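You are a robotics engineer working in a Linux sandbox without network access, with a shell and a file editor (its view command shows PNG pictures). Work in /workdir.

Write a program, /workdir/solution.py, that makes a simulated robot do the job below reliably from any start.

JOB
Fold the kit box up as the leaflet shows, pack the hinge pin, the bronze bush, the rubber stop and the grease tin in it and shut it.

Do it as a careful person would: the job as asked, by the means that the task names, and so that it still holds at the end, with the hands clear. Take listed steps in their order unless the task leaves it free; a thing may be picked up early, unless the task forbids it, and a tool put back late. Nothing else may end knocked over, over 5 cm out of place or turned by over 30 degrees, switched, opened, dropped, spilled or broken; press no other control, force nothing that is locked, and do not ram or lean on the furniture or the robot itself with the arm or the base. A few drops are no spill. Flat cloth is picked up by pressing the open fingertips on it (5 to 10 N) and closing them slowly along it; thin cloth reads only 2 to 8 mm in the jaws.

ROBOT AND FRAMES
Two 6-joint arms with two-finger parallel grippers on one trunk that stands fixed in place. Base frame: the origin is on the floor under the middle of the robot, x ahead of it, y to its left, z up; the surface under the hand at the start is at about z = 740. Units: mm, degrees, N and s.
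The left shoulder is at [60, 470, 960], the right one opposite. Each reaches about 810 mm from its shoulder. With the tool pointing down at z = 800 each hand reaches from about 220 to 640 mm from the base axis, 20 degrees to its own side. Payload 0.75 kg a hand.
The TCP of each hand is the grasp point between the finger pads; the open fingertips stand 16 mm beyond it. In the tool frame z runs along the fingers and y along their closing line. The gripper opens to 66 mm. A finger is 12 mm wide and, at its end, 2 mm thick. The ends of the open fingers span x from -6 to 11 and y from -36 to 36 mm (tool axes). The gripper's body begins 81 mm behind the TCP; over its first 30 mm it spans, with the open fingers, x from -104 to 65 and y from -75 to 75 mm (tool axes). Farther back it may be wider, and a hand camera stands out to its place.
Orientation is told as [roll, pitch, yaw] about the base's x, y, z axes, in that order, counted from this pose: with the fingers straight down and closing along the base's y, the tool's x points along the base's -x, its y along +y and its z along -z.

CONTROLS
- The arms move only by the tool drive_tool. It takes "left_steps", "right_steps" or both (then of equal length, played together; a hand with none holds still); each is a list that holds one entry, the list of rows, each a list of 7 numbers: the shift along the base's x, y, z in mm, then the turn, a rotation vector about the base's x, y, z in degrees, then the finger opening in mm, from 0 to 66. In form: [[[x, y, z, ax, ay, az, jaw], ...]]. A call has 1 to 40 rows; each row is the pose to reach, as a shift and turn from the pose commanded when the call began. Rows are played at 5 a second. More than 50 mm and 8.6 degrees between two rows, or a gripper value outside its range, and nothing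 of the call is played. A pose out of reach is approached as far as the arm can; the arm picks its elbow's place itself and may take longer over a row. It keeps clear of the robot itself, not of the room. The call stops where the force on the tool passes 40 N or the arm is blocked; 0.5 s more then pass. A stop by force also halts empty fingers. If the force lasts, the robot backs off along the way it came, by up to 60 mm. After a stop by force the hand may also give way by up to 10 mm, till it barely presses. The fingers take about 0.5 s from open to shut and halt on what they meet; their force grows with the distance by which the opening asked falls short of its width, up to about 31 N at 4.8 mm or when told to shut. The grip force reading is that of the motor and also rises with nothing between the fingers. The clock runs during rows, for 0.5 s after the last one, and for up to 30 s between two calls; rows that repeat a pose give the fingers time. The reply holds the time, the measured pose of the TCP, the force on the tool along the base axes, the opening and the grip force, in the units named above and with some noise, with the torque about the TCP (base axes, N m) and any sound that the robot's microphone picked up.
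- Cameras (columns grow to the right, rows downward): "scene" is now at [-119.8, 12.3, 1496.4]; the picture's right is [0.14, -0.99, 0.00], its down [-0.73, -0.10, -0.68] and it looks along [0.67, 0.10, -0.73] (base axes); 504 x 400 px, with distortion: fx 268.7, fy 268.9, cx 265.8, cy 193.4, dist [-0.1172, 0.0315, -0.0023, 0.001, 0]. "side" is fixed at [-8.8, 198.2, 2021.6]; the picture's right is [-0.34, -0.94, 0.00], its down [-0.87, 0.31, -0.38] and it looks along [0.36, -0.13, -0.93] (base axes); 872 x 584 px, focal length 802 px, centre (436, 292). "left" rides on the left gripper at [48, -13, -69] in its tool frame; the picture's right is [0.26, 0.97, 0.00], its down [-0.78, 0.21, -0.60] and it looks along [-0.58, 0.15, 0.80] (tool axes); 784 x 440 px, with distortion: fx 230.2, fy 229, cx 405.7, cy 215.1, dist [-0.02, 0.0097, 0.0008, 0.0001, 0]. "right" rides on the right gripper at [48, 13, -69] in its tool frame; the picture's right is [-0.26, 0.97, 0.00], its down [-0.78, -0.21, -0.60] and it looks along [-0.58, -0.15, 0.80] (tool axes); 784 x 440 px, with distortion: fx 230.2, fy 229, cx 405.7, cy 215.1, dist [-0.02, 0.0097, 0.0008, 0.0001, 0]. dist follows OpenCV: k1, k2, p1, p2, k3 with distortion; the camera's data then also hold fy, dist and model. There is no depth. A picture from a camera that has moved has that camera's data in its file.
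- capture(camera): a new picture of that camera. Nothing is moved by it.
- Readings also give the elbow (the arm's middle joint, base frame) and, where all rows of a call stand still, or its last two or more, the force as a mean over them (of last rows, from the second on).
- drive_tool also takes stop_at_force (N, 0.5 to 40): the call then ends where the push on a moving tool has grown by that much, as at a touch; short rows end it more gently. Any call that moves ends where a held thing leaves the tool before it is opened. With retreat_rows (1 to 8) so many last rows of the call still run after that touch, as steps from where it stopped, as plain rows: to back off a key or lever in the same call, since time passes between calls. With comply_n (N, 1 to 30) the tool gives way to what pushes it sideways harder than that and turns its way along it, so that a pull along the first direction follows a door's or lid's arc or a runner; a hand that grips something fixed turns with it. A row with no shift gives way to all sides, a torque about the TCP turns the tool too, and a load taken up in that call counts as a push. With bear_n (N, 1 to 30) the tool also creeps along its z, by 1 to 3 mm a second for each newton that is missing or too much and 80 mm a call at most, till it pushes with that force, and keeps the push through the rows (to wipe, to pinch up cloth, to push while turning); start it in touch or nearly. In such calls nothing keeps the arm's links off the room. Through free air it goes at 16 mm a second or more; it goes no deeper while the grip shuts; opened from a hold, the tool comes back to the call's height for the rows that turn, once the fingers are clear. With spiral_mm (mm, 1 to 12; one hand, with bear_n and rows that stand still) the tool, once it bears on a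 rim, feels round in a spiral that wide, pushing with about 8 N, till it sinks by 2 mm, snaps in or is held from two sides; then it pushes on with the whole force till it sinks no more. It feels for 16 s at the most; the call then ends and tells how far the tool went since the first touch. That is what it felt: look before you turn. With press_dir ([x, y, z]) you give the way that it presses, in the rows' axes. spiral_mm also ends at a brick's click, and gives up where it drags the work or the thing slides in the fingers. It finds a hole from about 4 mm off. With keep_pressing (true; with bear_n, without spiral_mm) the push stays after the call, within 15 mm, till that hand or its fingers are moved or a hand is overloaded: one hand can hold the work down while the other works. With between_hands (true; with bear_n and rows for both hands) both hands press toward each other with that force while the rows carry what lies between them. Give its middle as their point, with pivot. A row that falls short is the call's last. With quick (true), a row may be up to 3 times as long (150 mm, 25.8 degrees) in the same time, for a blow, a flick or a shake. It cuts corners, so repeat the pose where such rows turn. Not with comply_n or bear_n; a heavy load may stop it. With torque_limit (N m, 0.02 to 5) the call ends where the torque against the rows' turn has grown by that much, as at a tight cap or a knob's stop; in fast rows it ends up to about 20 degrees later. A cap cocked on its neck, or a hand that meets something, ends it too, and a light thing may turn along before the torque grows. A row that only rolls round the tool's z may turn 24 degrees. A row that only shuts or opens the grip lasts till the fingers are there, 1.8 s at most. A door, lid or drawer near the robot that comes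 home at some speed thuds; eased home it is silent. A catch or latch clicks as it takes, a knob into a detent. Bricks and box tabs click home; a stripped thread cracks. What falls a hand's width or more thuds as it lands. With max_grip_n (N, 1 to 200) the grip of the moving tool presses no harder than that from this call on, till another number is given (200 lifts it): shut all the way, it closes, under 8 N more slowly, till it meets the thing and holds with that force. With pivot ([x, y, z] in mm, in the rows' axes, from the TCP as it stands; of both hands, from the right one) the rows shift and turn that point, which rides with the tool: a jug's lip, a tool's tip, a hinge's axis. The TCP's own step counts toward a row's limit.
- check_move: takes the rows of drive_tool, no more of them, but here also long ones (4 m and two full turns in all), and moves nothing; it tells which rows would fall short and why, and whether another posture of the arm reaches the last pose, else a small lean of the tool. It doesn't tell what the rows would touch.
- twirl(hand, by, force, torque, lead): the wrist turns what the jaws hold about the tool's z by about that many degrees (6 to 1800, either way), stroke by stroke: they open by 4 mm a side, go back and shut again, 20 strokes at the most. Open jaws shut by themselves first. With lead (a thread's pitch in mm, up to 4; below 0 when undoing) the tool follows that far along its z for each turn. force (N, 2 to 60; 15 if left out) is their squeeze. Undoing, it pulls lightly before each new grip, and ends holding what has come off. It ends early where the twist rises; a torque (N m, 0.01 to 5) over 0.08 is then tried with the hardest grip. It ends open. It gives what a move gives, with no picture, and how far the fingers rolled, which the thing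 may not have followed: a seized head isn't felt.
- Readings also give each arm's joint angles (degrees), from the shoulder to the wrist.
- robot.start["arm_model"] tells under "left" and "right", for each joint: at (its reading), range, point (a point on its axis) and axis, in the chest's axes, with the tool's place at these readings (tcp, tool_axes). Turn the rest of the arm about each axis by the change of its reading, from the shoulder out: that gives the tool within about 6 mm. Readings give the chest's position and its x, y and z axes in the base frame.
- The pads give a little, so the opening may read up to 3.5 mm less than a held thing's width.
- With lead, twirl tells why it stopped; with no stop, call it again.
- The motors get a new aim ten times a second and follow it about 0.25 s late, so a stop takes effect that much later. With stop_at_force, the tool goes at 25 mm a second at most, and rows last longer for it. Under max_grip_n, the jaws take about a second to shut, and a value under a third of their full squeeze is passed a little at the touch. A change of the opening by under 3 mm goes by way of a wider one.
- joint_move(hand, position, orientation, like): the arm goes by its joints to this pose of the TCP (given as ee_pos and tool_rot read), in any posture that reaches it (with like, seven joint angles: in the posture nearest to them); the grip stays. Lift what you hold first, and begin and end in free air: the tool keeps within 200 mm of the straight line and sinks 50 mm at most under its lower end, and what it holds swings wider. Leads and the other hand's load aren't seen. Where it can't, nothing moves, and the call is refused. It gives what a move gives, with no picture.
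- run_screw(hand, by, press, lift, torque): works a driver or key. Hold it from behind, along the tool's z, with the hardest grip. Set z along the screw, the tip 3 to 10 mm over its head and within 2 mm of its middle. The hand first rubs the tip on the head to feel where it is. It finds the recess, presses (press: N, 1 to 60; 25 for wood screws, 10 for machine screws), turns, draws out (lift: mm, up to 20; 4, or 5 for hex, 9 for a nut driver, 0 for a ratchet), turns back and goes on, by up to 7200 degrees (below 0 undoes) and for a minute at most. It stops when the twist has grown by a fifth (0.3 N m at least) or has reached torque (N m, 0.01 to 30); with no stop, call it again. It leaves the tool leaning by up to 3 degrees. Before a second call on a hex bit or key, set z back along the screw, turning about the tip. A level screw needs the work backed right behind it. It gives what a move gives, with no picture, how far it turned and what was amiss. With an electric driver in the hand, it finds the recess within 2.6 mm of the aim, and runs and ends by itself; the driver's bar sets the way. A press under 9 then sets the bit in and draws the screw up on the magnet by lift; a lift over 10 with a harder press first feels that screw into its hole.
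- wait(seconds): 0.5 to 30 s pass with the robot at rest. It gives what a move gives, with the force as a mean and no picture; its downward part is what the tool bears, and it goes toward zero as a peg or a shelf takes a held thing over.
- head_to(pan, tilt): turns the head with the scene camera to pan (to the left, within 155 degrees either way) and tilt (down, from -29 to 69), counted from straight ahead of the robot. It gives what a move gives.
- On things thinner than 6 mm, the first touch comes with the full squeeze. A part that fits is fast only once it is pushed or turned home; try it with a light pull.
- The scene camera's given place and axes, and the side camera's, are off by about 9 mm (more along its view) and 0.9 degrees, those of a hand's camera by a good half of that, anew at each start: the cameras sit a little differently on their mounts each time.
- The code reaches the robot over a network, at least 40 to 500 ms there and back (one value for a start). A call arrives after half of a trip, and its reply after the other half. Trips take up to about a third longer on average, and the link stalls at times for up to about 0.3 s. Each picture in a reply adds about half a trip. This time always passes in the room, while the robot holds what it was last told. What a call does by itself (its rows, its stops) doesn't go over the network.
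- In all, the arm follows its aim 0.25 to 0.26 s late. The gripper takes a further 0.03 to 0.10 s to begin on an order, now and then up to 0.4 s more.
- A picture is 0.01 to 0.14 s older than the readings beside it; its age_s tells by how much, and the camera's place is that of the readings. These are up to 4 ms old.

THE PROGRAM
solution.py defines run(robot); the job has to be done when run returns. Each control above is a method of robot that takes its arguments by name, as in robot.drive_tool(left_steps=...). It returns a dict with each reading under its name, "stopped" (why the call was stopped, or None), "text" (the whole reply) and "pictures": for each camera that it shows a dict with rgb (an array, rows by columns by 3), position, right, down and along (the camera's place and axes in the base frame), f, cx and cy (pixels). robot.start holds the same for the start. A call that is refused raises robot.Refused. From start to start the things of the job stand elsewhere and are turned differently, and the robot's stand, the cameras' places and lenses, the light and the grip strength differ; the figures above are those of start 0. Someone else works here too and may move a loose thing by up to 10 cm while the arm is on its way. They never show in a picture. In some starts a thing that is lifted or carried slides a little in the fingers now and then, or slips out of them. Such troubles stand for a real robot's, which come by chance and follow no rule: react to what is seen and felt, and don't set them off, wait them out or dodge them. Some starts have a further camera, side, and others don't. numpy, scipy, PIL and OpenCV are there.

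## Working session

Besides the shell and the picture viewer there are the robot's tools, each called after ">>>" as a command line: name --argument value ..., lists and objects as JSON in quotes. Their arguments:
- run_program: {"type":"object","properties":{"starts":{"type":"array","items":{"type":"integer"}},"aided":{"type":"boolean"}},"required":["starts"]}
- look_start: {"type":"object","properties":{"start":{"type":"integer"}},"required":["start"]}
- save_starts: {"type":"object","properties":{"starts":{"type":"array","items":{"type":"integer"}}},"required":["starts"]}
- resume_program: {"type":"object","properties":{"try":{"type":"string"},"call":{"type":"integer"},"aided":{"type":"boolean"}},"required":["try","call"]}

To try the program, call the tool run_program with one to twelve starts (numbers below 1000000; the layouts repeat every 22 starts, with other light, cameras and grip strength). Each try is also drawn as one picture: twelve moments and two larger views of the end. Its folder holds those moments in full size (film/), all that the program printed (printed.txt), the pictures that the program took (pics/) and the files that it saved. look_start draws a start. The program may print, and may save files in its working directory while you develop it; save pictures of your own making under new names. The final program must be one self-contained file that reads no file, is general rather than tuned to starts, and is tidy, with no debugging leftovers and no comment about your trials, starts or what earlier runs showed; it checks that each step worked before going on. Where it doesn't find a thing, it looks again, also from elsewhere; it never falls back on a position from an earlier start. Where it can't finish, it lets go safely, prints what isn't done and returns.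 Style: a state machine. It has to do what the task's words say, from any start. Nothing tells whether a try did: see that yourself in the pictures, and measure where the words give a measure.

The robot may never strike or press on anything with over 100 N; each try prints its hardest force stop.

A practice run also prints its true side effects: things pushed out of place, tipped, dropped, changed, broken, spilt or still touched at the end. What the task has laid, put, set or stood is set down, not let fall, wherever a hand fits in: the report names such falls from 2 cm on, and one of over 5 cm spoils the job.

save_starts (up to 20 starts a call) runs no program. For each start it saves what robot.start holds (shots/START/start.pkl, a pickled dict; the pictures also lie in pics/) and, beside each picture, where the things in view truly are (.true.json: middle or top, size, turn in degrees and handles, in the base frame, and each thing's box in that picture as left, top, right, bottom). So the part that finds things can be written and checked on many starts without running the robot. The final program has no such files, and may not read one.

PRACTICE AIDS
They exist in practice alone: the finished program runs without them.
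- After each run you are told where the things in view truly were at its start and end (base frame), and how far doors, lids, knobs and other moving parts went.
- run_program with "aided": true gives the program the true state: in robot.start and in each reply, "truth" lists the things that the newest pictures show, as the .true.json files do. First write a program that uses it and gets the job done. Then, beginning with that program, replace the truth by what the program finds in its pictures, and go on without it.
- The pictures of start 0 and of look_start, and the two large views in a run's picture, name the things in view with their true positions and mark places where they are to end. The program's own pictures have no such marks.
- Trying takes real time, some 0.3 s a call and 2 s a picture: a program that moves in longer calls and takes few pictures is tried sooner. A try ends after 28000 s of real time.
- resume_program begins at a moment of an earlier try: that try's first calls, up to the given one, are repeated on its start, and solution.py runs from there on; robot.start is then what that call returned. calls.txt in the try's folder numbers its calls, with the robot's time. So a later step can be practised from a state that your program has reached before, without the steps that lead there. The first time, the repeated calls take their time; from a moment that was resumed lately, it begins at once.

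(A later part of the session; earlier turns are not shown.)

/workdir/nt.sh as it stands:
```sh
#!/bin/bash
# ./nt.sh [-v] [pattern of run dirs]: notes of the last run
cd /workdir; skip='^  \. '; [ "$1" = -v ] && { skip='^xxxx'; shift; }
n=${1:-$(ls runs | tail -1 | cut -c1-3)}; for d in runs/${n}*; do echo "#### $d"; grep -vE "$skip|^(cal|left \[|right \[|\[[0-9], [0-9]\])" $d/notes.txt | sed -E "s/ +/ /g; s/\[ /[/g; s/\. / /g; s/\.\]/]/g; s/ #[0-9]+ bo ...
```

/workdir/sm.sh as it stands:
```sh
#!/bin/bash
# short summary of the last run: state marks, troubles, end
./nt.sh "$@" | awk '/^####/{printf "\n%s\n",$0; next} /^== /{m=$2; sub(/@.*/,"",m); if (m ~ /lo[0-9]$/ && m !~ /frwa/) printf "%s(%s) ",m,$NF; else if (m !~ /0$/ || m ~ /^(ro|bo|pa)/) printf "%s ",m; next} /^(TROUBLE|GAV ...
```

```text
truly, at the end (base frame, mm): kit box middle [412.0, -58.0, 741.0], turned -3.0 degrees; hinge pin middle [386.0, -89.0, 753.0], turned 177.0 degrees; bronze bush middle [456.0, -85.0, 753.0], turned 3.0 degrees; rubber stop middle [380.0, -32.0, 753.0], turned 77.0 degrees; grease tin middle [454.0, -35.0, 753.0], turned 57.0 degrees; kit box wall top middle [408.0, -131.0, 791.0], turned to 80.3 degrees (shut 90.0, open 0.0); kit box front wall middle [408.0, -134.0, 766.0], turned to 89.5 degrees (shut 90.0, open 0.0); kit box inner wall middle [408.0, -127.0, 768.0], turned to 98.7 degrees (shut 90.0, open 0.0); kit box left front ear middle [347.0, -128.0, 765.0], turned to 89.6 degrees (shut 90.0, open 0.0); kit box lid flap middle [409.0, -123.0, 767.0], turned to 86.0 degrees (shut 90.0, open 0.0); kit box right front ear middle [471.0, -134.0, 766.0], turned to 89.6 degrees (shut 90.0, open 0.0); kit box lid middle [412.0, -51.0, 789.0], turned to 93.8 degrees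 (shut 90.0, open 0.0); kit box left lid wing middle [327.0, -49.0, 770.0], turned to 95.8 degrees (shut 90.0, open 0.0); kit box left side middle [321.0, -53.0, 766.0], turned to 91.4 degrees (shut 90.0, open 0.0); kit box back wall middle [415.0, 20.0, 766.0], turned to 87.6 degrees (shut 90.0, open 0.0); kit box right lid wing middle [497.0, -57.0, 770.0], turned to 96.2 degrees (shut 90.0, open 0.0)
truly, parts that move: kit box inner wall turns from 90 (shut) to 0 (open) degrees: -0 at the start, -0.1 to 103.3 on the way, 98.7 at the end; kit box wall top turns from 90 (shut) to 0 (open) degrees: -0 at the start, -0 to 97.9 on the way, 80.3 at the end; kit box front wall turns from 90 (shut) to 0 (open) degrees: -0 at the start, -0.2 to 90.5 on the way, 89.5 at the end; kit box left front ear turns from 90 (shut) to 0 (open) degrees: -0 at the start, -70.9 to 155.8 on the way, 89.6 at the end; kit box right front ear turns from 90 (shut) to 0 (open) degrees: -0 at the start, -48.9 to 154.1 on the way, 89.6 at the end; kit box left side turns from 90 (shut) to 0 (open) degrees: 0 at the start, 0 to 158.4 on the way, 91.4 at the end; kit box left lid wing turns from 90 (shut) to 0 (open) degrees: 0 at the start, 0 to 160.8 on the way, 95.8 at the end; kit box right side turns from 90 (shut) to 0 (open) degrees: 0 at the start, 0 to 152.1 on the way, 89.9 at the end
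hinge pin packed: injected pin@climb [  18.7 -145.8   74. ]
rubber stop packed: injected stop@climb [-31.2 331.9  59.7]

start 41: the program ran to its end; ended at 1363 s after 729 calls; force stops 0; side effects: none; picture: runs/054_start41/film.png
truly, at the start (base frame, mm): kit box middle [421.0, -23.0, 741.0], turned 19.0 degrees; hinge pin middle [378.0, -327.0, 750.0], turned 41.0 degrees; kit box inside top [421.0, -21.0, 743.0], turned 19.0 degrees; bronze bush middle [553.0, -295.0, 750.0], turned -148.0 degrees; rubber stop middle [337.0, 354.0, 750.0], turned 42.0 degrees; grease tin middle [583.0, 248.0, 750.0], turned -33.0 degrees; kit box lid middle [356.0, 163.0, 741.0], turned to 0.0 degrees (shut 90.0, open 0.0); kit box right lid wing middle [454.0, 201.0, 741.0], turned to 0.0 degrees (shut 90.0, open 0.0); kit box lid flap middle [325.0, 250.0, 741.0], turned to 0.0 degrees (shut 90.0, open 0.0); kit box back wall middle [388.0, 73.0, 741.0], turned to -0.0 degrees (shut 90.0, open 0.0); kit box right back ear middle [497.0, 111.0, 741.0], turned to 0.0 degrees (shut 90.0, open 0.0); kit box left lid wing middle [255.0, 131.0, 741.0], turned to 0.0 degrees (shut 90.0, open 0.0); kit box left front ear middle [346.0, -158.0, 741.0], turned to -0.0 degrees (shut 90.0, open 0.0); kit box left back ear middle [278.0, 34.0, 741.0], turned to 0.0 degrees (shut 90.0, open 0.0); kit box wall top middle [464.0, -145.0, 741.0], turned to -0.0 degrees (shut 90.0, open 0.0); kit box inner wall middle [473.0, -170.0, 741.0], turned to 0.0 degrees (shut 90.0, open 0.0)
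truly, at the end (base frame, mm): kit box middle [405.0, -55.0, 741.0], turned 2.0 degrees; hinge pin middle [386.0, -88.0, 753.0], turned -178.0 degrees; kit box inside top [405.0, -53.0, 743.0], turned 2.0 degrees; bronze bush middle [457.0, -83.0, 753.0], turned 154.0 degrees; rubber stop middle [374.0, -33.0, 753.0], turned 81.0 degrees; grease tin middle [443.0, -25.0, 753.0], turned -88.0 degrees; kit box wall top middle [407.0, -128.0, 791.0], turned to 80.2 degrees (shut 90.0, open 0.0); kit box front wall middle [408.0, -132.0, 766.0], turned to 89.5 degrees (shut 90.0, open 0.0); kit box inner wall middle [407.0, -125.0, 768.0], turned to 98.9 degrees (shut 90.0, open 0.0); kit box left front ear middle [346.0, -130.0, 765.0], turned to 89.6 degrees (shut 90.0, open 0.0); kit box lid flap middle [407.0, -120.0, 765.0], turned to 85.3 degrees (shut 90.0, open 0.0); kit box right front ear middle [470.0, -126.0, 766.0], turned to 89.6 degrees (shut 90.0, open 0.0); kit box lid middle [405.0, -48.0, 788.0], turned to 94.4 degrees (shut 90.0, open 0.0); kit box left lid wing middle [319.0, -53.0, 769.0], turned to 95.1 degrees (shut 90.0, open 0.0); kit box left side middle [314.0, -58.0, 766.0], turned to 91.0 degrees (shut 90.0, open 0.0); kit box back wall middle [402.0, 23.0, 766.0], turned to 87.6 degrees (shut 90.0, open 0.0)
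truly, parts that move: kit box lid turns from 90 (shut) to 0 (open) degrees: 0 at the start, -0.2 to 94.4 on the way, 94.4 at the end; kit box right lid wing turns from 90 (shut) to 0 (open) degrees: 0 at the start, 0 to 161.7 on the way, 96.5 at the end; kit box lid flap turns from 90 (shut) to 0 (open) degrees: 0 at the start, -15.1 to 108 on the way, 85.3 at the end; kit box back wall turns from 90 (shut) to 0 (open) degrees: -0 at the start, -0.1 to 90.8 on the way, 87.6 at the end; kit box right back ear turns from 90 (shut) to 0 (open) degrees: 0 at the start, -36.3 to 163.9 on the way, 89.4 at the end; kit box left lid wing turns from 90 (shut) to 0 (open) degrees: 0 at the start, 0 to 159.9 on the way, 95.1 at the end; kit box left front ear turns from 90 (shut) to 0 (open) degrees: -0 at the start, -73.3 to 154.9 on the way, 89.6 at the end; kit box left back ear turns from 90 (shut) to 0 (open) degrees: 0 at the start, -73.2 to 164.4 on the way, 89.8 at the end
grease tin packed: the fingers missed the grease tin

start 42: the program ran to its end; ended at 1433 s after 709 calls; force stops 0; side effects: none; picture: runs/054_start42/film.png
truly, at the start (base frame, mm): kit box middle [443.0, -7.0, 741.0], turned 16.0 degrees; hinge pin middle [480.0, -330.0, 750.0], turned 53.0 degrees; kit box inside top [442.0, -5.0, 743.0], turned 16.0 degrees; bronze bush middle [382.0, -311.0, 750.0], turned 24.0 degrees; rubber stop middle [565.0, 316.0, 750.0], turned 19.0 degrees; grease tin middle [488.0, 349.0, 750.0], turned 110.0 degrees; kit box left lid wing middle [285.0, 156.0, 741.0], turned to 0.0 degrees (shut 90.0, open 0.0); kit box left back ear middle [303.0, 57.0, 741.0], turned to 0.0 degrees (shut 90.0, open 0.0); kit box back wall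 middle [414.0, 90.0, 741.0], turned to -0.0 degrees (shut 90.0, open 0.0); kit box lid middle [387.0, 182.0, 741.0], turned to -0.0 degrees (shut 90.0, open 0.0); kit box left side middle [331.0, -40.0, 741.0], turned to 0.0 degrees (shut 90.0, open 0.0); kit box lid flap middle [362.0, 270.0, 741.0], turned to 0.0 degrees (shut 90.0, open 0.0); kit box right lid wing middle [488.0, 215.0, 741.0], turned to 0.0 degrees (shut 90.0, open 0.0); kit box right back ear middle [526.0, 123.0, 741.0], turned to 0.0 degrees (shut 90.0, open 0.0); kit box left front ear middle [361.0, -138.0, 741.0], turned to -0.0 degrees (shut 90.0, open 0.0); kit box right side middle [554.0, 26.0, 741.0], turned to 0.0 degrees (shut 90.0, open 0.0)
truly, at the end (base frame, mm): kit box middle [419.0, -38.0, 741.0], turned 3.0 degrees; hinge pin middle [399.0, -62.0, 753.0], turned 3.0 degrees; kit box inside top [419.0, -37.0, 743.0], turned 3.0 degrees; rubber stop middle [384.0, -14.0, 753.0], turned -97.0 degrees; grease tin middle [454.0, -11.0, 753.0], turned -27.0 degrees; kit box wall top middle [423.0, -112.0, 791.0], turned to 80.3 degrees (shut 90.0, open 0.0); kit box left front ear middle [361.0, -115.0, 765.0], turned to 89.6 degrees (shut 90.0, open 0.0); kit box front wall middle [423.0, -115.0, 766.0], turned to 89.5 degrees (shut 90.0, open 0.0); kit box inner wall middle [423.0, -108.0, 768.0], turned to 98.7 degrees (shut 90.0, open 0.0); kit box lid flap middle [423.0, -103.0, 766.0], turned to 85.7 degrees (shut 90.0, open 0.0); kit box right front ear middle [485.0, -109.0, 766.0], turned to 89.6 degrees (shut 90.0, open 0.0); kit box lid middle [419.0, -31.0, 788.0], turned to 94.1 degrees (shut 90.0, open 0.0); kit box left side middle [329.0, -43.0, 766.0], turned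 to 91.4 degrees (shut 90.0, open 0.0); kit box left lid wing middle [334.0, -38.0, 770.0], turned to 95.1 degrees (shut 90.0, open 0.0); kit box back wall middle [416.0, 39.0, 766.0], turned to 87.6 degrees (shut 90.0, open 0.0); kit box left back ear middle [352.0, 31.0, 765.0], turned to 90.9 degrees (shut 90.0, open 0.0)
truly, parts that move: kit box left lid wing turns from 90 (shut) to 0 (open) degrees: 0 at the start, 0 to 159.9 on the way, 95.1 at the end; kit box left back ear turns from 90 (shut) to 0 (open) degrees: 0 at the start, -75.8 to 166.1 on the way, 90.9 at the end; kit box back wall turns from 90 (shut) to 0 (open) degrees: -0 at the start, -1.2 to 90.8 on the way, 87.6 at the end; kit box lid turns from 90 (shut) to 0 (open) degrees: -0 at the start, -0.4 to 94.1 on the way, 94.1 at the end; kit box left side turns from 90 (shut) to 0 (open) degrees: 0 at the start, 0 to 160 on the way, 91.4 at the end; kit box lid flap turns from 90 (shut) to 0 (open) degrees: 0 at the start, -14.5 to 107.1 on the way, 85.7 at the end; kit box right lid wing turns from 90 (shut) to 0 (open) degrees: 0 at the start, 0 to 161.9 on the way, 96.9 at the end; kit box right back ear turns from 90 (shut) to 0 (open) degrees: 0 at the start, -39.3 to 162.8 on the way, 89.9 at the end
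front wall locked: injected at dwelt

start 43: the program ran to its end; ended at 1336 s after 714 calls; force stops 0; side effects: none; picture: runs/054_start43/film.png
truly, at the start (base frame, mm): kit box middle [458.0, -141.0, 741.0], turned -2.0 degrees; hinge pin middle [474.0, -462.0, 750.0], turned -102.0 degrees; kit box inside top [458.0, -140.0, 743.0], turned -2.0 degrees; bronze bush middle [336.0, -355.0, 750.0], turned -35.0 degrees; rubber stop middle [322.0, 239.0, 750.0], turned 115.0 degrees; grease tin middle [585.0, 230.0, 750.0], turned -144.0 degrees; kit box left lid wing middle [358.0, 62.0, 741.0], turned to 0.0 degrees (shut 90.0, open 0.0); kit box left front ear middle [339.0, -240.0, 741.0], turned to -0.0 degrees (shut 90.0, open 0.0); kit box left back ear middle [345.0, -37.0, 741.0], turned to 0.0 degrees (shut 90.0, open 0.0); kit box front wall middle [455.0, -243.0, 741.0], turned to -0.0 degrees (shut 90.0, open 0.0); kit box wall top middle [454.0, -271.0, 741.0], turned to -0.0 degrees (shut 90.0, open 0.0); kit box lid middle [464.0, 56.0, 741.0], turned to 0.0 degrees (shut 90.0, open 0.0); kit box inner wall middle [453.0, -298.0, 741.0], turned to -0.0 degrees (shut 90.0, open 0.0); kit box left side middle [342.0, -138.0, 741.0], turned to 0.0 degrees (shut 90.0, open 0.0); kit box lid flap middle [466.0, 147.0, 741.0], turned to 0.0 degrees (shut 90.0, open 0.0); kit box back wall middle [461.0, -40.0, 741.0], turned to -0.0 degrees (shut 90.0, open 0.0)
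truly, at the end (base frame, mm): kit box middle [410.0, -46.0, 741.0], turned 0.0 degrees; hinge pin middle [385.0, -68.0, 753.0], turned 0.0 degrees; kit box inside top [410.0, -45.0, 743.0], turned 0.0 degrees; bronze bush middle [458.0, -73.0, 753.0], turned -154.0 degrees; rubber stop middle [376.0, -18.0, 753.0], turned -40.0 degrees; grease tin middle [449.0, -20.0, 753.0], turned -144.0 degrees; kit box wall top middle [409.0, -120.0, 791.0], turned to 80.0 degrees (shut 90.0, open 0.0); kit box front wall middle [409.0, -123.0, 766.0], turned to 89.5 degrees (shut 90.0, open 0.0); kit box inner wall middle [409.0, -116.0, 768.0], turned to 99.0 degrees (shut 90.0, open 0.0); kit box left front ear middle [348.0, -119.0, 765.0], turned to 89.6 degrees (shut 90.0, open 0.0); kit box lid flap middle [409.0, -112.0, 766.0], turned to 85.6 degrees (shut 90.0, open 0.0); kit box right front ear middle [472.0, -120.0, 766.0], turned to 89.6 degrees (shut 90.0, open 0.0); kit box lid middle [410.0, -39.0, 788.0], turned to 94.2 degrees (shut 90.0, open 0.0); kit box left lid wing middle [325.0, -41.0, 770.0], turned to 96.0 degrees (shut 90.0, open 0.0); kit box left side middle [319.0, -46.0, 766.0], turned to 91.3 degrees (shut 90.0, open 0.0); kit box back wall middle [411.0, 31.0, 766.0], turned to 87.6 degrees (shut 90.0, open 0.0)
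truly, parts that move: kit box left lid wing turns from 90 (shut) to 0 (open) degrees: 0 at the start, 0 to 161.4 on the way, 96 at the end; kit box left front ear turns from 90 (shut) to 0 (open) degrees: -0 at the start, -75.4 to 157.3 on the way, 89.6 at the end; kit box left back ear turns from 90 (shut) to 0 (open) degrees: 0 at the start, -75.4 to 165.3 on the way, 90.4 at the end; kit box front wall turns from 90 (shut) to 0 (open) degrees: -0 at the start, -0.2 to 90.5 on the way, 89.5 at the end; kit box wall top turns from 90 (shut) to 0 (open) degrees: -0 at the start, -0.1 to 97.4 on the way, 80 at the end; kit box lid turns from 90 (shut) to 0 (open) degrees: 0 at the start, -0.2 to 94.2 on the way, 94.2 at the end; kit box inner wall turns from 90 (shut) to 0 (open) degrees: -0 at the start, -0.1 to 109.3 on the way, 99 at the end; kit box left side turns from 90 (shut) to 0 (open) degrees: 0 at the start, 0 to 159.9 on the way, 91.3 at the end
bronze bush packed: the fingers missed the bronze bush
```

```bash
cd /workdir && ./sm.sh | cut -c1-170
```

```text
#### runs/054_start30
romafo0 bowire0 fasilo0(fs=9) fasilo1(fs=16) nesilo0(ns=17) inlo0(inner=12) fawilo0(fw=16) fawilo1(fw=23) newilo0(nw=23) fllo0(flap=24) 
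TROUBLE injected at rolled
frwalo1 fllo1(fw=108) bowire1 
TROUBLE injected pin@top [-1.5 -108.4 74.4]
hipipa1 
END DONE t=1512 real=1805  411,-52,-3 ffe=90 fw=98 flap=86 front=90 inner=97 lid=93 nfe=90 ns=91 nw=96 rim=82
#### runs/054_start33
bowire0 fasilo0(fs=11) fasilo1(fs=18) nesilo0(ns=19) inlo0(inner=11) fawilo0(fw=15) bowire1 fawilo1(fw=27) newilo0(nw=24) fllo0(flap=23) 
TROUBLE injected at free
frwalo1 
TROUBLE injected stop@top [75.1 178.2 196.5]
rustpa1 lish1 lish2 
STOP at lish3
END t=1478 real=1715  417,-41,4 back=29 ffe=90 fw=96 flap=72 front=90 inner=98 lid=-39 nfe=90 nw=95 rim=81
#### runs/054_start34
bowire0 bowire1 bowire2 bowire3 
GAVE UP box within reach
END t=230 real=271  413,-50,-7 
#### runs/054_start35
PART 15 bronze bush 0.49 None [277.0, -309.0, 750.0]
romafo0 bowire0 fasilo0(427,-62,1) fasilo1(fs=11) fasilo2(fs=18) nesilo0(ns=19) inlo0(inner=11) bowire1 fawilo0(fw=13) fawilo1(fw=25) newilo0(nw=26) fllo0(flap=23) 
!597: stopped in row 7 (right hand): the force on the tool passed its limit at 40 N (the readings are from after the sto
TROUBLE stopped in row 7 (right hand): the force on the tool passed its limit at 40 N (the reading
TROUBLE injected at top
bawaup1 bawaup2 
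TROUBLE injected bush@box [50.7 -30.6 73.5]
brbupa1 
END DONE t=1888 real=2091  407,-43,2 back=88 ffe=90 flap=86 front=90 inner=97 lid=94 nfe=90 ns=91 nw=95 rim=82
#### runs/054_start36
bowire0 bowire1 bowire2 fasilo0(fs=10) fasilo1(fs=19) nesilo0(ns=20) inlo0(inner=12) fawilo0(fw=18) bowire3 newilo0(nw=24) fllo0(flap=23) 
TROUBLE stopped in row 3 (right hand): the held thing left the tool; the commanded pose is now the
PART 62 hinge pin 0.93 [315.2 -118.9 750 ] [554.0, -429.0, 750.0]
PART 63 hinge pin 0.47 [315.2 -118.9 750 ] [554.0, -429.0, 750.0]
TROUBLE the hinge pin is not where it was
PART 64 hinge pin 0.93 [315.2 -119 750 ] [554.0, -429.0, 750.0]
hipipa1 
PART 65 hinge pin 0.24 [315.2 -119 750 ] [554.0, -429.0, 750.0]
TROUBLE the hinge pin is not where it was
PART 66 hinge pin 0.93 [315.1 -118.2 750 ] [554.0, -429.0, 750.0]
hipipa2 
PART 67 hinge pin 0.23 [315.1 -118.2 750 ] [554.0, -429.0, 750.0]
TROUBLE the hinge pin is not where it was
PART 68 hinge pin 0.92 [315.6 -121.3 750 ] [554.0, -429.0, 750.0]
hipipa3 
PART 69 hinge pin 0.57 [315.6 -121.3 750 ] [554.0, -429.0, 750.0]
TROUBLE the hinge pin is not where it was
PART 70 hinge pin 0.93 [315.8 -118.4 750 ] [554.0, -429.0, 750.0]
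hipipa4 
PART 71 hinge pin 0.23 [315.8 -118.4 750 ] [554.0, -429.0, 750.0]
TROUBLE the hinge pin is not where it was
PART 72 hinge pin 0.92 [315.1 -118 750 ] [554.0, -429.0, 750.0]
hipipa5 
PART 73 hinge pin 0.24 [315.1 -118 750 ] [554.0, -429.0, 750.0]
TROUBLE the hinge pin is not where it was
PART 74 hinge pin 0.92 [315.4 -119.8 750 ] [554.0, -429.0, 750.0]
hipipa6 
PART 75 hinge pin 0.23 [315.4 -119.8 750 ] [554.0, -429.0, 750.0]
TROUBLE the hinge pin is not where it was
PART 76 hinge pin 0.93 [315.6 -117 750 ] [554.0, -429.0, 750.0]
hipipa7 
PART 77 hinge pin 0.23 [315.6 -117 750 ] [554.0, -429.0, 750.0]
TROUBLE the hinge pin is not where it was
PART 78 hinge pin 0.94 [314.9 -116.1 750 ] [554.0, -429.0, 750.0]
hipipa8 
PART 79 hinge pin 0.24 [314.9 -116.1 750 ] [554.0, -429.0, 750.0]
TROUBLE the hinge pin is not where it was
PART 80 hinge pin 0.92 [314.9 -115.8 750 ] [554.0, -429.0, 750.0]
hipipa9 
GAVE UP hinge pin packed
END t=1401 real=1616  421,-36,1 back=42 ffe=90 fw=97 flap=52 front=90 inner=99 nfe=90 nw=95 rim=80
#### runs/054_start37
bowire0 fasilo0(fs=7) fasilo1(fs=16) nesilo0(ns=19) inlo0(inner=10) fawilo0(fw=15) fawilo1(fw=25) newilo0(fw=28) fllo0(flap=21) 
TROUBLE injected stop@box [-30.2 22.1 70.3]
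rustpa1 
TROUBLE injected at bent
lish1 
END DONE t=1469 real=1737  419,-37,0 back=88 ffe=90 flap=85 front=90 inner=98 lid=94 nfe=90 ns=91 nw=95 rim=81
#### runs/054_start38
romafo0 bowire0 fasilo0(fs=5) fasilo1(fs=15) fasilo2(fs=20) nesilo0(ns=18) inlo0(inner=11) fawilo0(fw=6) fawilo1(fw=25) newilo0(nw=23) fllo0(flap=22) 
TROUBLE injected tin@box [40.3 21.5 71.4]
grtipa1 
TROUBLE injected at tucked
lish1 
END DONE t=1655 real=1964  408,-43,5 back=88 ffe=90 flap=86 front=90 inner=98 lid=93 nbe=90 nfe=90 ns=91 nw=94 rim=81
#### runs/054_start39
PART 15 bronze bush 0.48 None [276.0, -284.0, 750.0]
PART 15 rubber stop 0.35 None [245.0, 283.0, 750.0]
bowire0 fasilo0(fs=11) fasilo1(fs=19) nesilo0(ns=18) bowire1 inlo0(inner=11) fawilo0(fw=15) fawilo1(fw=27) newilo0(nw=24) fllo0(flap=24) fllo1(fbe=103) bowire2 fllo2(fw=9
TROUBLE injected bush@climb [-37.6 -127.1 72.8]
brbupa1 
TROUBLE the fingers missed the grease tin
TROUBLE injected tin@climb [1 336.9 65.4]
grtipa1 grtipa2 
END DONE t=1529 real=1837  408,-59,-1 back=88 fs=90 fw=98 flap=86 front=90 inner=99 lid=93 nfe=90 ns=91 nw=96 rim=80
#### runs/054_start40
romafo0 bowire0 fasilo0(fs=9) fasilo1(fs=17) bowire1 nesilo0(ns=16) inlo0(inner=10) fawilo0(fw=14) fawilo1(fw=23) newilo0(nw=24) fllo0(flap=23) 
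TROUBLE injected pin@climb [18.7 -145.8 74 ]
hipipa1 
TROUBLE injected stop@climb [-31.2 331.9 59.7]
rustpa1 
END DONE t=1396 real=1696  412,-58,-3 back=88 ffe=90 fw=96 flap=86 front=90 inner=99 lid=94 nfe=90 ns=91 nw=96 rim=80
#### runs/054_start41
bowire0 bowire1 fasilo0(fs=8) fasilo1(fs=13) fasilo2(fs=18) nesilo0(ns=17) inlo0(inner=12) fawilo0(fw=12) fawilo1(fw=25) newilo0(nw=21) fllo0(flap=22) 
TROUBLE the fingers missed the grease tin
grtipa1 
END DONE t=1362 real=1682  405,-55,2 back=88 ffe=90 flap=85 front=90 inner=99 lid=94 nfe=90 ns=91 nw=95 rim=80
#### runs/054_start42
bowire0 fasilo0(fs=7) fasilo1(fs=17) nesilo0(ns=19) inlo0(inner=11) fawilo0(fw=14) fawilo1(fw=26) newilo0(nw=24) fllo0(flap=22) 
TROUBLE injected at dwelt
frwalo1 
END DONE t=1432 real=1690  419,-38,3 back=88 ffe=90 flap=86 front=90 inner=99 lid=94 nbe=91 nfe=90 ns=91 nw=95 rim=80
#### runs/054_start43
romafo0 bowire0 fasilo0(fs=9) fasilo1(fs=18) nesilo0(ns=15) inlo0(inner=11) fawilo0(fw=15) fawilo1(fw=24) newilo0(fw=27) fllo0(flap=23) 
TROUBLE the fingers missed the bronze bush
brbupa1 
END DONE t=1336 real=1571  410,-46,0 back=88 ffe=90 flap=86 front=90 inner=99 lid=94 nfe=90 ns=91 nw=96 rim=80
```

```bash
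cd /workdir && ./nt.sh -v 054_start34 | cut -c1-260; ./nt.sh 054_start36 | tail -32 | cut -c1-200
```

```text
#### runs/054_start34
== cafo0@0 412,-57,-16 
== bowire0@44 412,-55,-14 
== bowire1@64 414,-53,-11 
== bowire2@87 414,-58,-9 
== bowire3@109 414,-53,-8 
GAVE UP box within reach
END t=230 real=271  413,-50,-7 
PART 66 hinge pin 0.93 [315.1 -118.2 750 ] [554.0, -429.0, 750.0]
== hipipa2@622 424,-33,1 
PART 67 hinge pin 0.23 [315.1 -118.2 750 ] [554.0, -429.0, 750.0]
TROUBLE the hinge pin is not where it was
PART 68 hinge pin 0.92 [315.6 -121.3 750 ] [554.0, -429.0, 750.0]
== hipipa3@632 424,-33,1 
PART 69 hinge pin 0.57 [315.6 -121.3 750 ] [554.0, -429.0, 750.0]
TROUBLE the hinge pin is not where it was
PART 70 hinge pin 0.93 [315.8 -118.4 750 ] [554.0, -429.0, 750.0]
== hipipa4@642 424,-33,1 
PART 71 hinge pin 0.23 [315.8 -118.4 750 ] [554.0, -429.0, 750.0]
TROUBLE the hinge pin is not where it was
PART 72 hinge pin 0.92 [315.1 -118 750 ] [554.0, -429.0, 750.0]
== hipipa5@652 424,-33,1 lid=3
PART 73 hinge pin 0.24 [315.1 -118 750 ] [554.0, -429.0, 750.0]
TROUBLE the hinge pin is not where it was
PART 74 hinge pin 0.92 [315.4 -119.8 750 ] [554.0, -429.0, 750.0]
== hipipa6@662 424,-33,1 
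PART 75 hinge pin 0.23 [315.4 -119.8 750 ] [554.0, -429.0, 750.0]
TROUBLE the hinge pin is not where it was
PART 76 hinge pin 0.93 [315.6 -117 750 ] [554.0, -429.0, 750.0]
== hipipa7@672 424,-33,1 
PART 77 hinge pin 0.23 [315.6 -117 750 ] [554.0, -429.0, 750.0]
TROUBLE the hinge pin is not where it was
PART 78 hinge pin 0.94 [314.9 -116.1 750 ] [554.0, -429.0, 750.0]
== hipipa8@682 424,-33,1 
PART 79 hinge pin 0.24 [314.9 -116.1 750 ] [554.0, -429.0, 750.0]
TROUBLE the hinge pin is not where it was
PART 80 hinge pin 0.92 [314.9 -115.8 750 ] [554.0, -429.0, 750.0]
== hipipa9@692 424,-33,1 
GAVE UP hinge pin packed
END t=1401 real=1616  421,-36,1 back=42 ffe=90 fw=97 flap=52 front=90 inner=99 nfe=90 nw=95 rim=80
```

```bash
cd /workdir && cat exp/t9.py exp/t8.py; cat src/33_find.py src/25_room.py; sed -n 44,70p runs/054_start34/calls.txt | cut -c1-150
```

```text
from data import *
d=sys.argv[1]; a,b=int(sys.argv[3]),int(sys.argv[4]); j=job_at(d,sys.argv[5]); arm=getattr(j.body,sys.argv[2])
for c in pickle.load(open(f'../runs/{d}/calls.pkl','rb')):
    c=c[arm.name]
    if a<=c['n']<=b: print(c['n'],f"{c['t']:.0f}",j.card.local(arm.pose_at(arm.true_joints(c['q']),0).tip),'cmd',j.card.local(arm.pose_at(arm.true_joints(c['cmd']),0).tip),'F',c['F'],'jaw',c['jaw'],'q',c['q'].round())
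from data import *
import os
for d in sorted(os.listdir('../runs')):
    if not d.startswith(sys.argv[1]): continue
    last={}
    for e in pickle.load(open(f'../runs/{d}/log.pkl','rb')):
        for k,t in e['true'].items():
            if 'kit' in k: continue
            c=np.array(t['centre'])
            if k in last and np.linalg.norm(c-last[k])>3 and c[2]<752: print(d,e['tag'],e['n'],e['camera'],k,last[k],'->',c)
            last[k]=c


# ---------------------------------------------------------------- finding things

def cast(view, points, height):
    """Where the sight lines through the points meet a level plane."""
    return (view.eye + (points - view.eye) * (height - view.eye[2]) / (points[:, 2:] - view.eye[2]))[:, :2]


def find_card(view, shapes):
    """Moves each of the cards to where it best explains the tan patch on the table, and gives the best."""
    xs, ys = np.arange(-150, 1000, 5.0), np.arange(-750, 750, 5.0)
    rgb, shown = view.from_above(xs, ys, TABLE + 3)
    tan = rgb[..., 0] - rgb[..., 2]
    low, high = np.percentile(tan[(xs > 250) & (xs < 650)][:, np.abs(ys) < 450], (30, 96))
    tan = np.where(shown, np.clip((tan - low) / (high - low + 1e-6), 0, 1), 0.4).astype(np.float32)
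    best = (-np.inf, None)
    for card in shapes:
        inside = np.zeros((137, 137), np.float32)
        for name, (matrix, shift) in card.frames().items():
            corners = cast(view, PANELS[name].corners @ matrix.T + shift, TABLE + 3) - card.state[:2]
            cv2.fillConvexPoly(inside, np.round((corners[:, ::-1] + 340) / 5 * 16).astype(np.int32), 1, shift=4)
        rim = cv2.dilate(inside, np.ones((9, 9))) - inside
        score = cv2.matchTemplate(tan, inside / inside.sum() - rim / rim.sum(), cv2.TM_CCORR)
        row, column = np.unravel_index(score.argmax(), score.shape)
        if score.max() > best[0]:
            best = (score.max(), card.moved((xs[row] + 340, ys[column] + 340, card.state[2])))
    return best[1]


def table_colour(view):
    grid = block((330, 640), (-480, 480), (TABLE, TABLE), spacing=12)
    pixels = view.project(grid)
    columns, rows = pixels[view.shows(pixels)].astype(int).T
    hue = view.hue[rows, columns]
    return np.median(view.rgb[rows, columns][hue <= np.median(hue)], 0) if len(hue) else vec(100, 100, 100)


def paper(rgb, cell):
    """The cells that belong to a large white sheet; `rgb` is in multiples of the table's colour."""
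    sheet = np.zeros(rgb.shape[:2], np.uint8)
    for white in cv2.findContours((rgb.min(2) > 1.45).astype(np.uint8), cv2.RETR_EXTERNAL, cv2.CHAIN_APPROX_SIMPLE)[0]:
        if cv2.contourArea(white) * cell ** 2 > 6000:
            for thickness in (-1, int(16 / cell)):
                cv2.drawContours(sheet, [white], 0, 1, thickness)
    return sheet > 0


def find_leaflet(view):
    """Points on the leaflet, which leans back from its foot."""
    xs, ys = np.arange(450, 1100, 4.0), np.arange(-700, 700, 4.0)
    sheet = paper(view.from_above(xs, ys, TABLE)[0] / table_colour(view), 4)
    foot = np.stack(np.broadcast_arrays(xs[sheet.argmax(0)], ys, TABLE), 1)[sheet.any(0)][::4]
    return np.vstack([foot + height * vec(0.53, 0, 1) for height in range(0, 260, 15)])


def relative_colours(view, xs, ys, height):
    """Red and blue on a level plane as multiples of the table's there; NaN on the robot, on the leaflet and off the table."""
    rgb, shown = view.from_above(xs, ys, height)
    rgb, cell = rgb / table_colour(view), xs[1] - xs[0]
    ground = cv2.medianBlur(np.where(shown, np.minimum(100 * rgb.mean(2), 115), 100).astype(np.uint8), int(85 / cell) | 1)
    ground[paper(rgb, cell)] = 0
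    ground = np.where(shown & (ground > 30), cv2.dilate(ground, np.ones((int(45 / cell),) * 2)) / 100, np.nan)
    return rgb[..., 0] / ground, rgb[..., 2] / ground


def match_part(view, part, around, reach, cell):
    """The best match of a part's outline within `reach` of a place: how good it is (up to 1), middle and heading."""
    pad = int(60 / cell)
    xs, ys = (middle + cell * np.arange(-span // cell - pad, span // cell + pad + 1) for middle, span in zip(around, reach))
    tone = part.tone(*relative_colours(view, xs, ys, around[2])).astype(np.float32)

    def tones(offset):
        row, column = pad + np.clip(np.round(offset / cell), -pad, pad).astype(int)
        return tone[row:row + len(xs) - 2 * pad, column:column + len(ys) - 2 * pad]

    headings, scores = np.arange(0, 180 if part.length > part.width else 1, 3.0 * cell), []
    for heading in headings:
        outline = cast(view, part.patch @ turn(UP * heading).T + around, around[2]) - around[:2]
        corners = cv2.convexHull(outline.astype(np.float32))[:, 0]
        sides = np.roll(corners, -1, 0) - corners
        ways = np.r_[0, np.cumsum(np.linalg.norm(sides, axis=1))]
        score = 0
        for way in np.interp((np.arange(28) + 0.5) / 28, ways / ways[-1], np.arange(len(ways))):
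            point, normal = corners[int(way)] + way % 1 * sides[int(way)], unit(sides[int(way)])[::-1] * (1, -1)
            score += np.nan_to_num(np.tanh((tones(point - 4 * normal) - tones(point + 5 * normal)) / 0.3)) / 28
        scores.append(score)
    scores = np.array(scores)
    top = np.argwhere(scores >= scores.max() - 0.04)
    top = top[np.abs(top - np.unravel_index(scores.argmax(), scores.shape))[:, 1:].max(1) * cell < 12]
    heading = np.angle(np.exp(2j * RAD * headings[top[:, 0]]).sum(), deg=True) / 2
    return scores.max(), vec(xs[pad + top[:, 1]].mean(), ys[pad + top[:, 2]].mean(), around[2]), heading


def find_part(view, part, around=(480, 0), reach=(300, 620)):
    score, middle, _ = match_part(view, part, vec(*around[:2], TABLE + PART_MIDDLE), reach, 3.0)
    fine, middle, heading = match_part(view, part, middle, (15, 15), 1.5)
    return (score + fine) / 2, middle, heading


# ---------------------------------------------------------------- clearances

PLINTH_FRONT, PLINTH_TOP = 180, 881
PLINTH = block((0, PLINTH_FRONT - 5), (-500, 500), (PLINTH_TOP, PLINTH_TOP), spacing=50)
FINGER_SECTIONS = ((16, (-1, 9.3), (0, 1.5)), (-22, (-14, 17), (3, 16)), (-45, (-21, 22), (5, 27)), (-78, (-33, 28), (5, 31)))


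def finger_points():
    depth, widths, thickness = (np.array(column)[::-1] for column in zip(*FINGER_SECTIONS))
    return np.array([(x, np.interp(z, depth, y), z) for z in np.arange(16, -79, -4.0) for y in thickness.T
                     for x in np.linspace(*(np.interp(z, depth, w) for w in widths.T), 3)])


FINGER = finger_points()
HAND_BODY = np.vstack([block((-38, 22), (-75, 75), (-110, -81)), block((-104, -45), (-22, 22), (-138, -100)),
                       block((-22, 22), (-30, 30), (-218, -110)), block((38, 64), (-24, 24), (-90, -64))])


def hand_points(pose):
    """Points on the fingers and on the gripper's body, in the base frame."""
    finger = FINGER + vec(0, pose.jaw / 2, 0)
    return [points @ pose.axes.T + pose.tcp for points in (np.vstack([finger, finger * vec(1, -1, 1)]), HAND_BODY)]


def arm_pieces(arm):
    """Point clouds of the two fingers, the gripper's body, the forearm and the upper arm."""
    fingers, palm = hand_points(arm.pose)
    joints, girth = arm.chain(arm.joints)[0], block(*[(-30, 30)] * 3, spacing=99)
    return [*np.split(fingers, 2), palm] + [np.vstack([girth + joints[a], girth + joints[b]]) for a, b in ((2, 4), (1, 2))]


def gap_to_plinth(pose):
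    points = np.vstack(hand_points(pose))
    return np.maximum(points[:, 0] - PLINTH_FRONT, points[:, 2] - PLINTH_TOP).min()


def gaps_to_card(points, card):
    """The least distance of the points from each panel's surface."""
    gaps = {}
    for name, (matrix, shift) in card.frames().items():
        panel, local = PANELS[name], (points - shift) @ matrix
        outside = (local @ panel.normals.T - (panel.corners * panel.normals).sum(1)).max(1)
        gaps[name] = np.hypot(np.maximum(outside, 0), local[:, 2]).min() - HALF
    return gaps


def swung(arm, end, obstacles, load=0):
    """A track on which the wrist turns the way its joints allow, lifted over the obstacles.

    `load` is the radius of what the fingers hold."""
    start = arm.goal
    first, last = arm.solve(start), arm.solve(end)
    count = max(steps_between(start, end, 30, 6.5), int(np.ceil(np.abs(last - first).max() / 9)))
    track, lifts = [], []
    for part in np.arange(count + 1) / count:
        pose = arm.pose_at(first + part * (last - first), end.jaw)
        off = start.tip + part * (end.tip - start.tip) - pose.tip
        pose = pose.shifted(vec(min(0, off[0]), 0, max(0, off[2])))
        points = np.vstack([*hand_points(pose), pose.tip + block((-load, load), (-load, load), (-min(load, 8), 0))])
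        over = cdist(points[:, :2], obstacles[:, :2]) < 22
        margin = np.where(points[:, 2:] > pose.tip[2] + 30, 22, 14)
        track.append(pose)
        lifts.append(np.max((obstacles[:, 2] + margin - points[:, 2:]) * over, initial=0))
    lifted = [arm.eased(pose.shifted(UP * max(lifts[max(0, i - 1):i + 2]))) for i, pose in enumerate(track)]
    return straight(start, lifted + [end], 40)
44 90.9 s capture
45 96.6 s drive_tool
46 96.8 s capture
47 97.1 s capture
48 97.5 s capture
49 100.0 s drive_tool
50 101.3 s drive_tool
51 103.8 s drive_tool
52 104.7 s drive_tool
53 106.0 s drive_tool
54 108.5 s drive_tool
55 109.6 s drive_tool
56 110.5 s drive_tool
57 111.4 s drive_tool
58 113.8 s drive_tool
59 118.8 s drive_tool
60 119.7 s joint_move
61 120.7 s joint_move
62 120.9 s capture
63 121.2 s capture
64 121.5 s capture
65 127.1 s drive_tool
66 127.3 s capture
67 127.7 s capture
68 128.0 s capture
69 130.5 s drive_tool
70 131.5 s drive_tool
```

View /workdir/runs/054_start34/film.png

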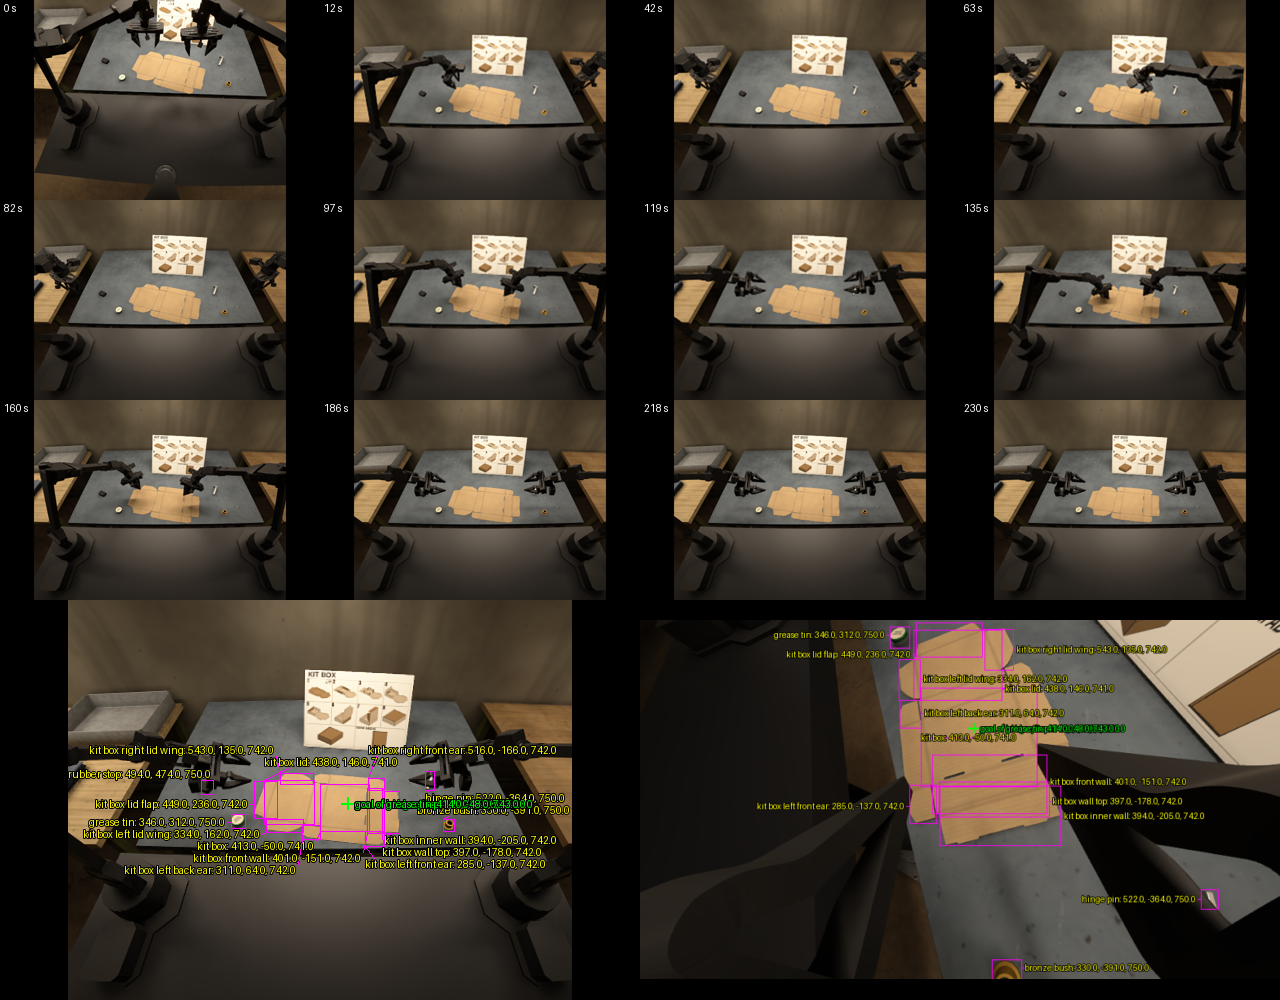

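```bash
cd /workdir/exp && for a in left right; do python3 t9.py 054_start34 $a 49 58 bowire0; done; for a in left right; do python3 t9.py 054_start34 $a 69 81 bowire1; done
```

```text
49 100 [ -0.6 170.1  11.1] cmd [  2.7 166.8  16.6] F [2.2 0.5 4.1] jaw 0.0 q [33. 44. 85. 34. 43. 10.]
50 101 [ -2.3 170.3   2.9] cmd [ -5.1 170.3  -0.9] F [-3.1  2.5  8.5] jaw 0.0 q [33. 45. 85. 35. 42.  9.]
51 104 [ -2.3 170.3   2.9] cmd [ -5.1 170.3  -0.9] F [-3.5  1.2  9.1] jaw 0.0 q [33. 45. 85. 35. 42.  9.]
52 105 [ -2.3 170.3   2.9] cmd [ -5.1 170.3  -0.9] F [-1.9  1.8  9.6] jaw 0.0 q [33. 45. 85. 35. 42.  9.]
53 106 [ -2.3 170.3   2.9] cmd [ -5.1 170.3  -0.9] F [-2.9  2.   9.3] jaw 0.0 q [33. 45. 85. 35. 42.  9.]
54 108 [-43.6 170.6   3. ] cmd [-51.  160.7   8.3] F [10.2 -3.7  1.6] jaw 0.0 q [34. 39. 96. 39. 36.  6.]
55 110 [-44.1 170.1   2.8] cmd [-48.8 157.8  10.5] F [ 9.1 -1.8  0.8] jaw 0.0 q [34. 39. 96. 39. 36.  5.]
56 110 [-48.2 161.9   3.3] cmd [-46.  155.2  12.9] F [ 2.6 -1.1  1.1] jaw 0.0 q [35. 39. 97. 40. 36.  5.]
57 111 [-49.2 159.6   2.8] cmd [-40.1 162.2  13.8] F [-1.1 -0.5  0.3] jaw 0.0 q [36. 39. 96. 39. 36.  5.]
58 114 [-60.6 205.   98.3] cmd [-57.5 207.7 113.6] F [ 8.6 -5.8 -2.1] jaw 0.0 q [ 31.  24. 101.  33.  47.  10.]
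49 100 [  1.3 -59.9  99. ] cmd [  3.3 -53.1 108.4] F [-7.1 -4.8  1.2] jaw 0.0 q [ 38.  25. 100.  29.  42.  23.]
50 101 [  1.3 -59.7  99.1] cmd [  3.3 -53.1 108.4] F [-6.5 -4.7  1.9] jaw 0.0 q [ 38.  25. 100.  29.  42.  23.]
51 104 [ -0.9 -12.2   8.1] cmd [-0.3 -4.9 16.7] F [-1.1 -1.2  3.4] jaw 0.0 q [42. 42. 90. 32. 34. 22.]
52 105 [ 0.2 -9.8 11. ] cmd [ 1.9 -1.5 19.9] F [-7.9 -8.3  2.2] jaw 0.0 q [42. 42. 89. 31. 35. 23.]
53 106 [ 0.2 -8.1  3.1] cmd [ -4.8 -12.9  -0.8] F [1.7 1.6 6.7] jaw 0.0 q [42. 43. 89. 32. 34. 22.]
54 108 [ 0.9 -6.3  3.3] cmd [ 5.5 -3.3  5.5] F [-7.1 -7.7  8.1] jaw 0.0 q [42. 43. 88. 32. 34. 22.]
55 110 [ 1.4 -5.6  3.3] cmd [ 6.6 -3.2  5.9] F [-10.8  -9.2   7.8] jaw 0.0 q [42. 43. 88. 32. 35. 23.]
56 110 [ 1.3 -5.5  3.3] cmd [ 6.5 -5.   4.7] F [-7.2 -4.8  6.7] jaw 0.0 q [42. 43. 88. 32. 35. 23.]
57 111 [ 1.9 -4.8  3.4] cmd [ 6.6 -6.8  3.6] F [0.5 0.7 6.4] jaw 0.0 q [42. 43. 88. 32. 34. 23.]
58 114 [ 17.2 -50.4  99.8] cmd [ 18.1 -50.  115.7] F [ 9.3  8.5 -3.1] jaw 0.0 q [37. 28. 95. 28. 44. 24.]
69 130 [ -3.5 169.5  10.2] cmd [  2.6 166.4  16.1] F [-3.2  1.9  5.1] jaw 0.0 q [33. 43. 87. 35. 42.  9.]
70 132 [ -0.1 168.   10.8] cmd [  7.1 166.   19.5] F [-9.8  6.   3. ] jaw 0.0 q [33. 43. 86. 35. 42.  9.]
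71 132 [  2.5 169.6  11.6] cmd [  5.5 168.2  18.5] F [ 1.7 -2.4  2.9] jaw 0.0 q [33. 43. 86. 35. 42.  9.]
72 133 [ -0.7 170.9   8.6] cmd [  5.1 168.   21.5] F [ 5.9 -4.1 -0.7] jaw 0.0 q [33. 43. 87. 35. 42.  8.]
73 135 [ -1.9 172.4   3. ] cmd [ -3.7 172.2  -1. ] F [-5.6  3.2 12.9] jaw 0.0 q [32. 44. 87. 36. 41.  8.]
74 137 [ -2.  172.4   3. ] cmd [ -3.7 172.2  -1. ] F [-5.7  2.3 14. ] jaw 0.0 q [32. 44. 87. 36. 41.  8.]
75 138 [ -2.  172.4   3. ] cmd [ -3.7 172.2  -1. ] F [-5.4  2.9 13.7] jaw 0.0 q [32. 44. 87. 36. 41.  8.]
76 139 [ -1.9 172.4   2.9] cmd [ -3.7 172.2  -1. ] F [-5.1  1.6 13.2] jaw 0.0 q [32. 44. 87. 36. 41.  8.]
77 142 [-34.1 172.9   3.1] cmd [-44.1 159.1   8.3] F [11.9 -4.   2.3] jaw 0.0 q [34. 39. 97. 40. 36.  5.]
78 142 [-35.9 170.3   3. ] cmd [-43.4 153.8  10.6] F [ 6.9 -0.9  1.5] jaw 0.0 q [34. 39. 97. 40. 36.  4.]
79 143 [-39.2 164.9   3.1] cmd [-41.5 150.2  12.9] F [5.3 0.6 1.8] jaw 0.0 q [35. 39. 97. 40. 36.  4.]
80 144 [-41.8 158.7   3.2] cmd [-36.8 152.   14.7] F [ 2.1 -0.8 -0.3] jaw 0.0 q [36. 39. 97. 40. 36.  5.]
81 147 [-52.5 208.9  97.6] cmd [-47.8 206.8 113.5] F [ 9.6 -5.8 -3.2] jaw 0.0 q [ 30.  24. 103.  34.  46.   8.]
69 130 [ -0.  -59.  100.3] cmd [  3.3 -53.1 109. ] F [-5.6 -5.4  1.5] jaw 0.0 q [39. 26. 99. 28. 42. 24.]
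70 132 [  0.1 -58.9 100.3] cmd [  3.3 -53.1 109. ] F [-5.3 -5.2  1.9] jaw 0.0 q [39. 26. 99. 28. 42. 24.]
71 132 [  0.1 -58.8 100.4] cmd [  3.3 -53.1 109. ] F [-5.5 -4.2  1.7] jaw 0.0 q [39. 26. 99. 28. 42. 24.]
72 133 [  0.2 -58.6 100.4] cmd [  3.3 -53.1 109. ] F [-4.8 -3.6  2.6] jaw 0.0 q [39. 26. 99. 29. 42. 24.]
73 135 [  0.3 -58.4 100.5] cmd [  3.3 -53.1 109. ] F [-4.8 -3.7  1.3] jaw 0.0 q [39. 26. 99. 28. 42. 24.]
74 137 [ -2. -13.  10.] cmd [-0.1 -5.1 16.7] F [-5.6 -5.7  4.1] jaw 0.0 q [42. 42. 90. 31. 35. 23.]
75 138 [-0.6 -8.7 11.6] cmd [ 2.2 -1.8 20.1] F [-7.5 -8.4  2.4] jaw 0.0 q [42. 42. 89. 31. 35. 23.]
76 139 [ -2.6 -10.1   3.2] cmd [ -4.9 -12.9  -0.8] F [-2.  -3.7 12.1] jaw 0.0 q [42. 43. 89. 32. 35. 22.]
77 142 [ 1.7 -7.3  3.2] cmd [ 14.8 -11.3   5. ] F [-12.8  -7.4  10.1] jaw 0.0 q [42. 44. 88. 32. 35. 22.]
78 142 [ 2.  -7.2  3.2] cmd [ 13.  -14.9   2.3] F [-5.3 -0.5 10.6] jaw 0.0 q [42. 44. 88. 32. 35. 22.]
79 143 [ 2.  -7.2  3.1] cmd [ 10.9 -18.8  -0.7] F [1.7 5.8 9.9] jaw 0.0 q [42. 44. 88. 32. 35. 22.]
80 144 [ 2.  -7.9  3.1] cmd [  8.9 -22.7  -3.6] F [1.  4.2 7.5] jaw 0.0 q [42. 44. 88. 32. 35. 22.]
81 147 [ 14.6 -54.2  98.6] cmd [ 16.4 -53.9 115.7] F [ 8.3  7.1 -3.9] jaw 0.0 q [37. 28. 95. 28. 44. 24.]
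```

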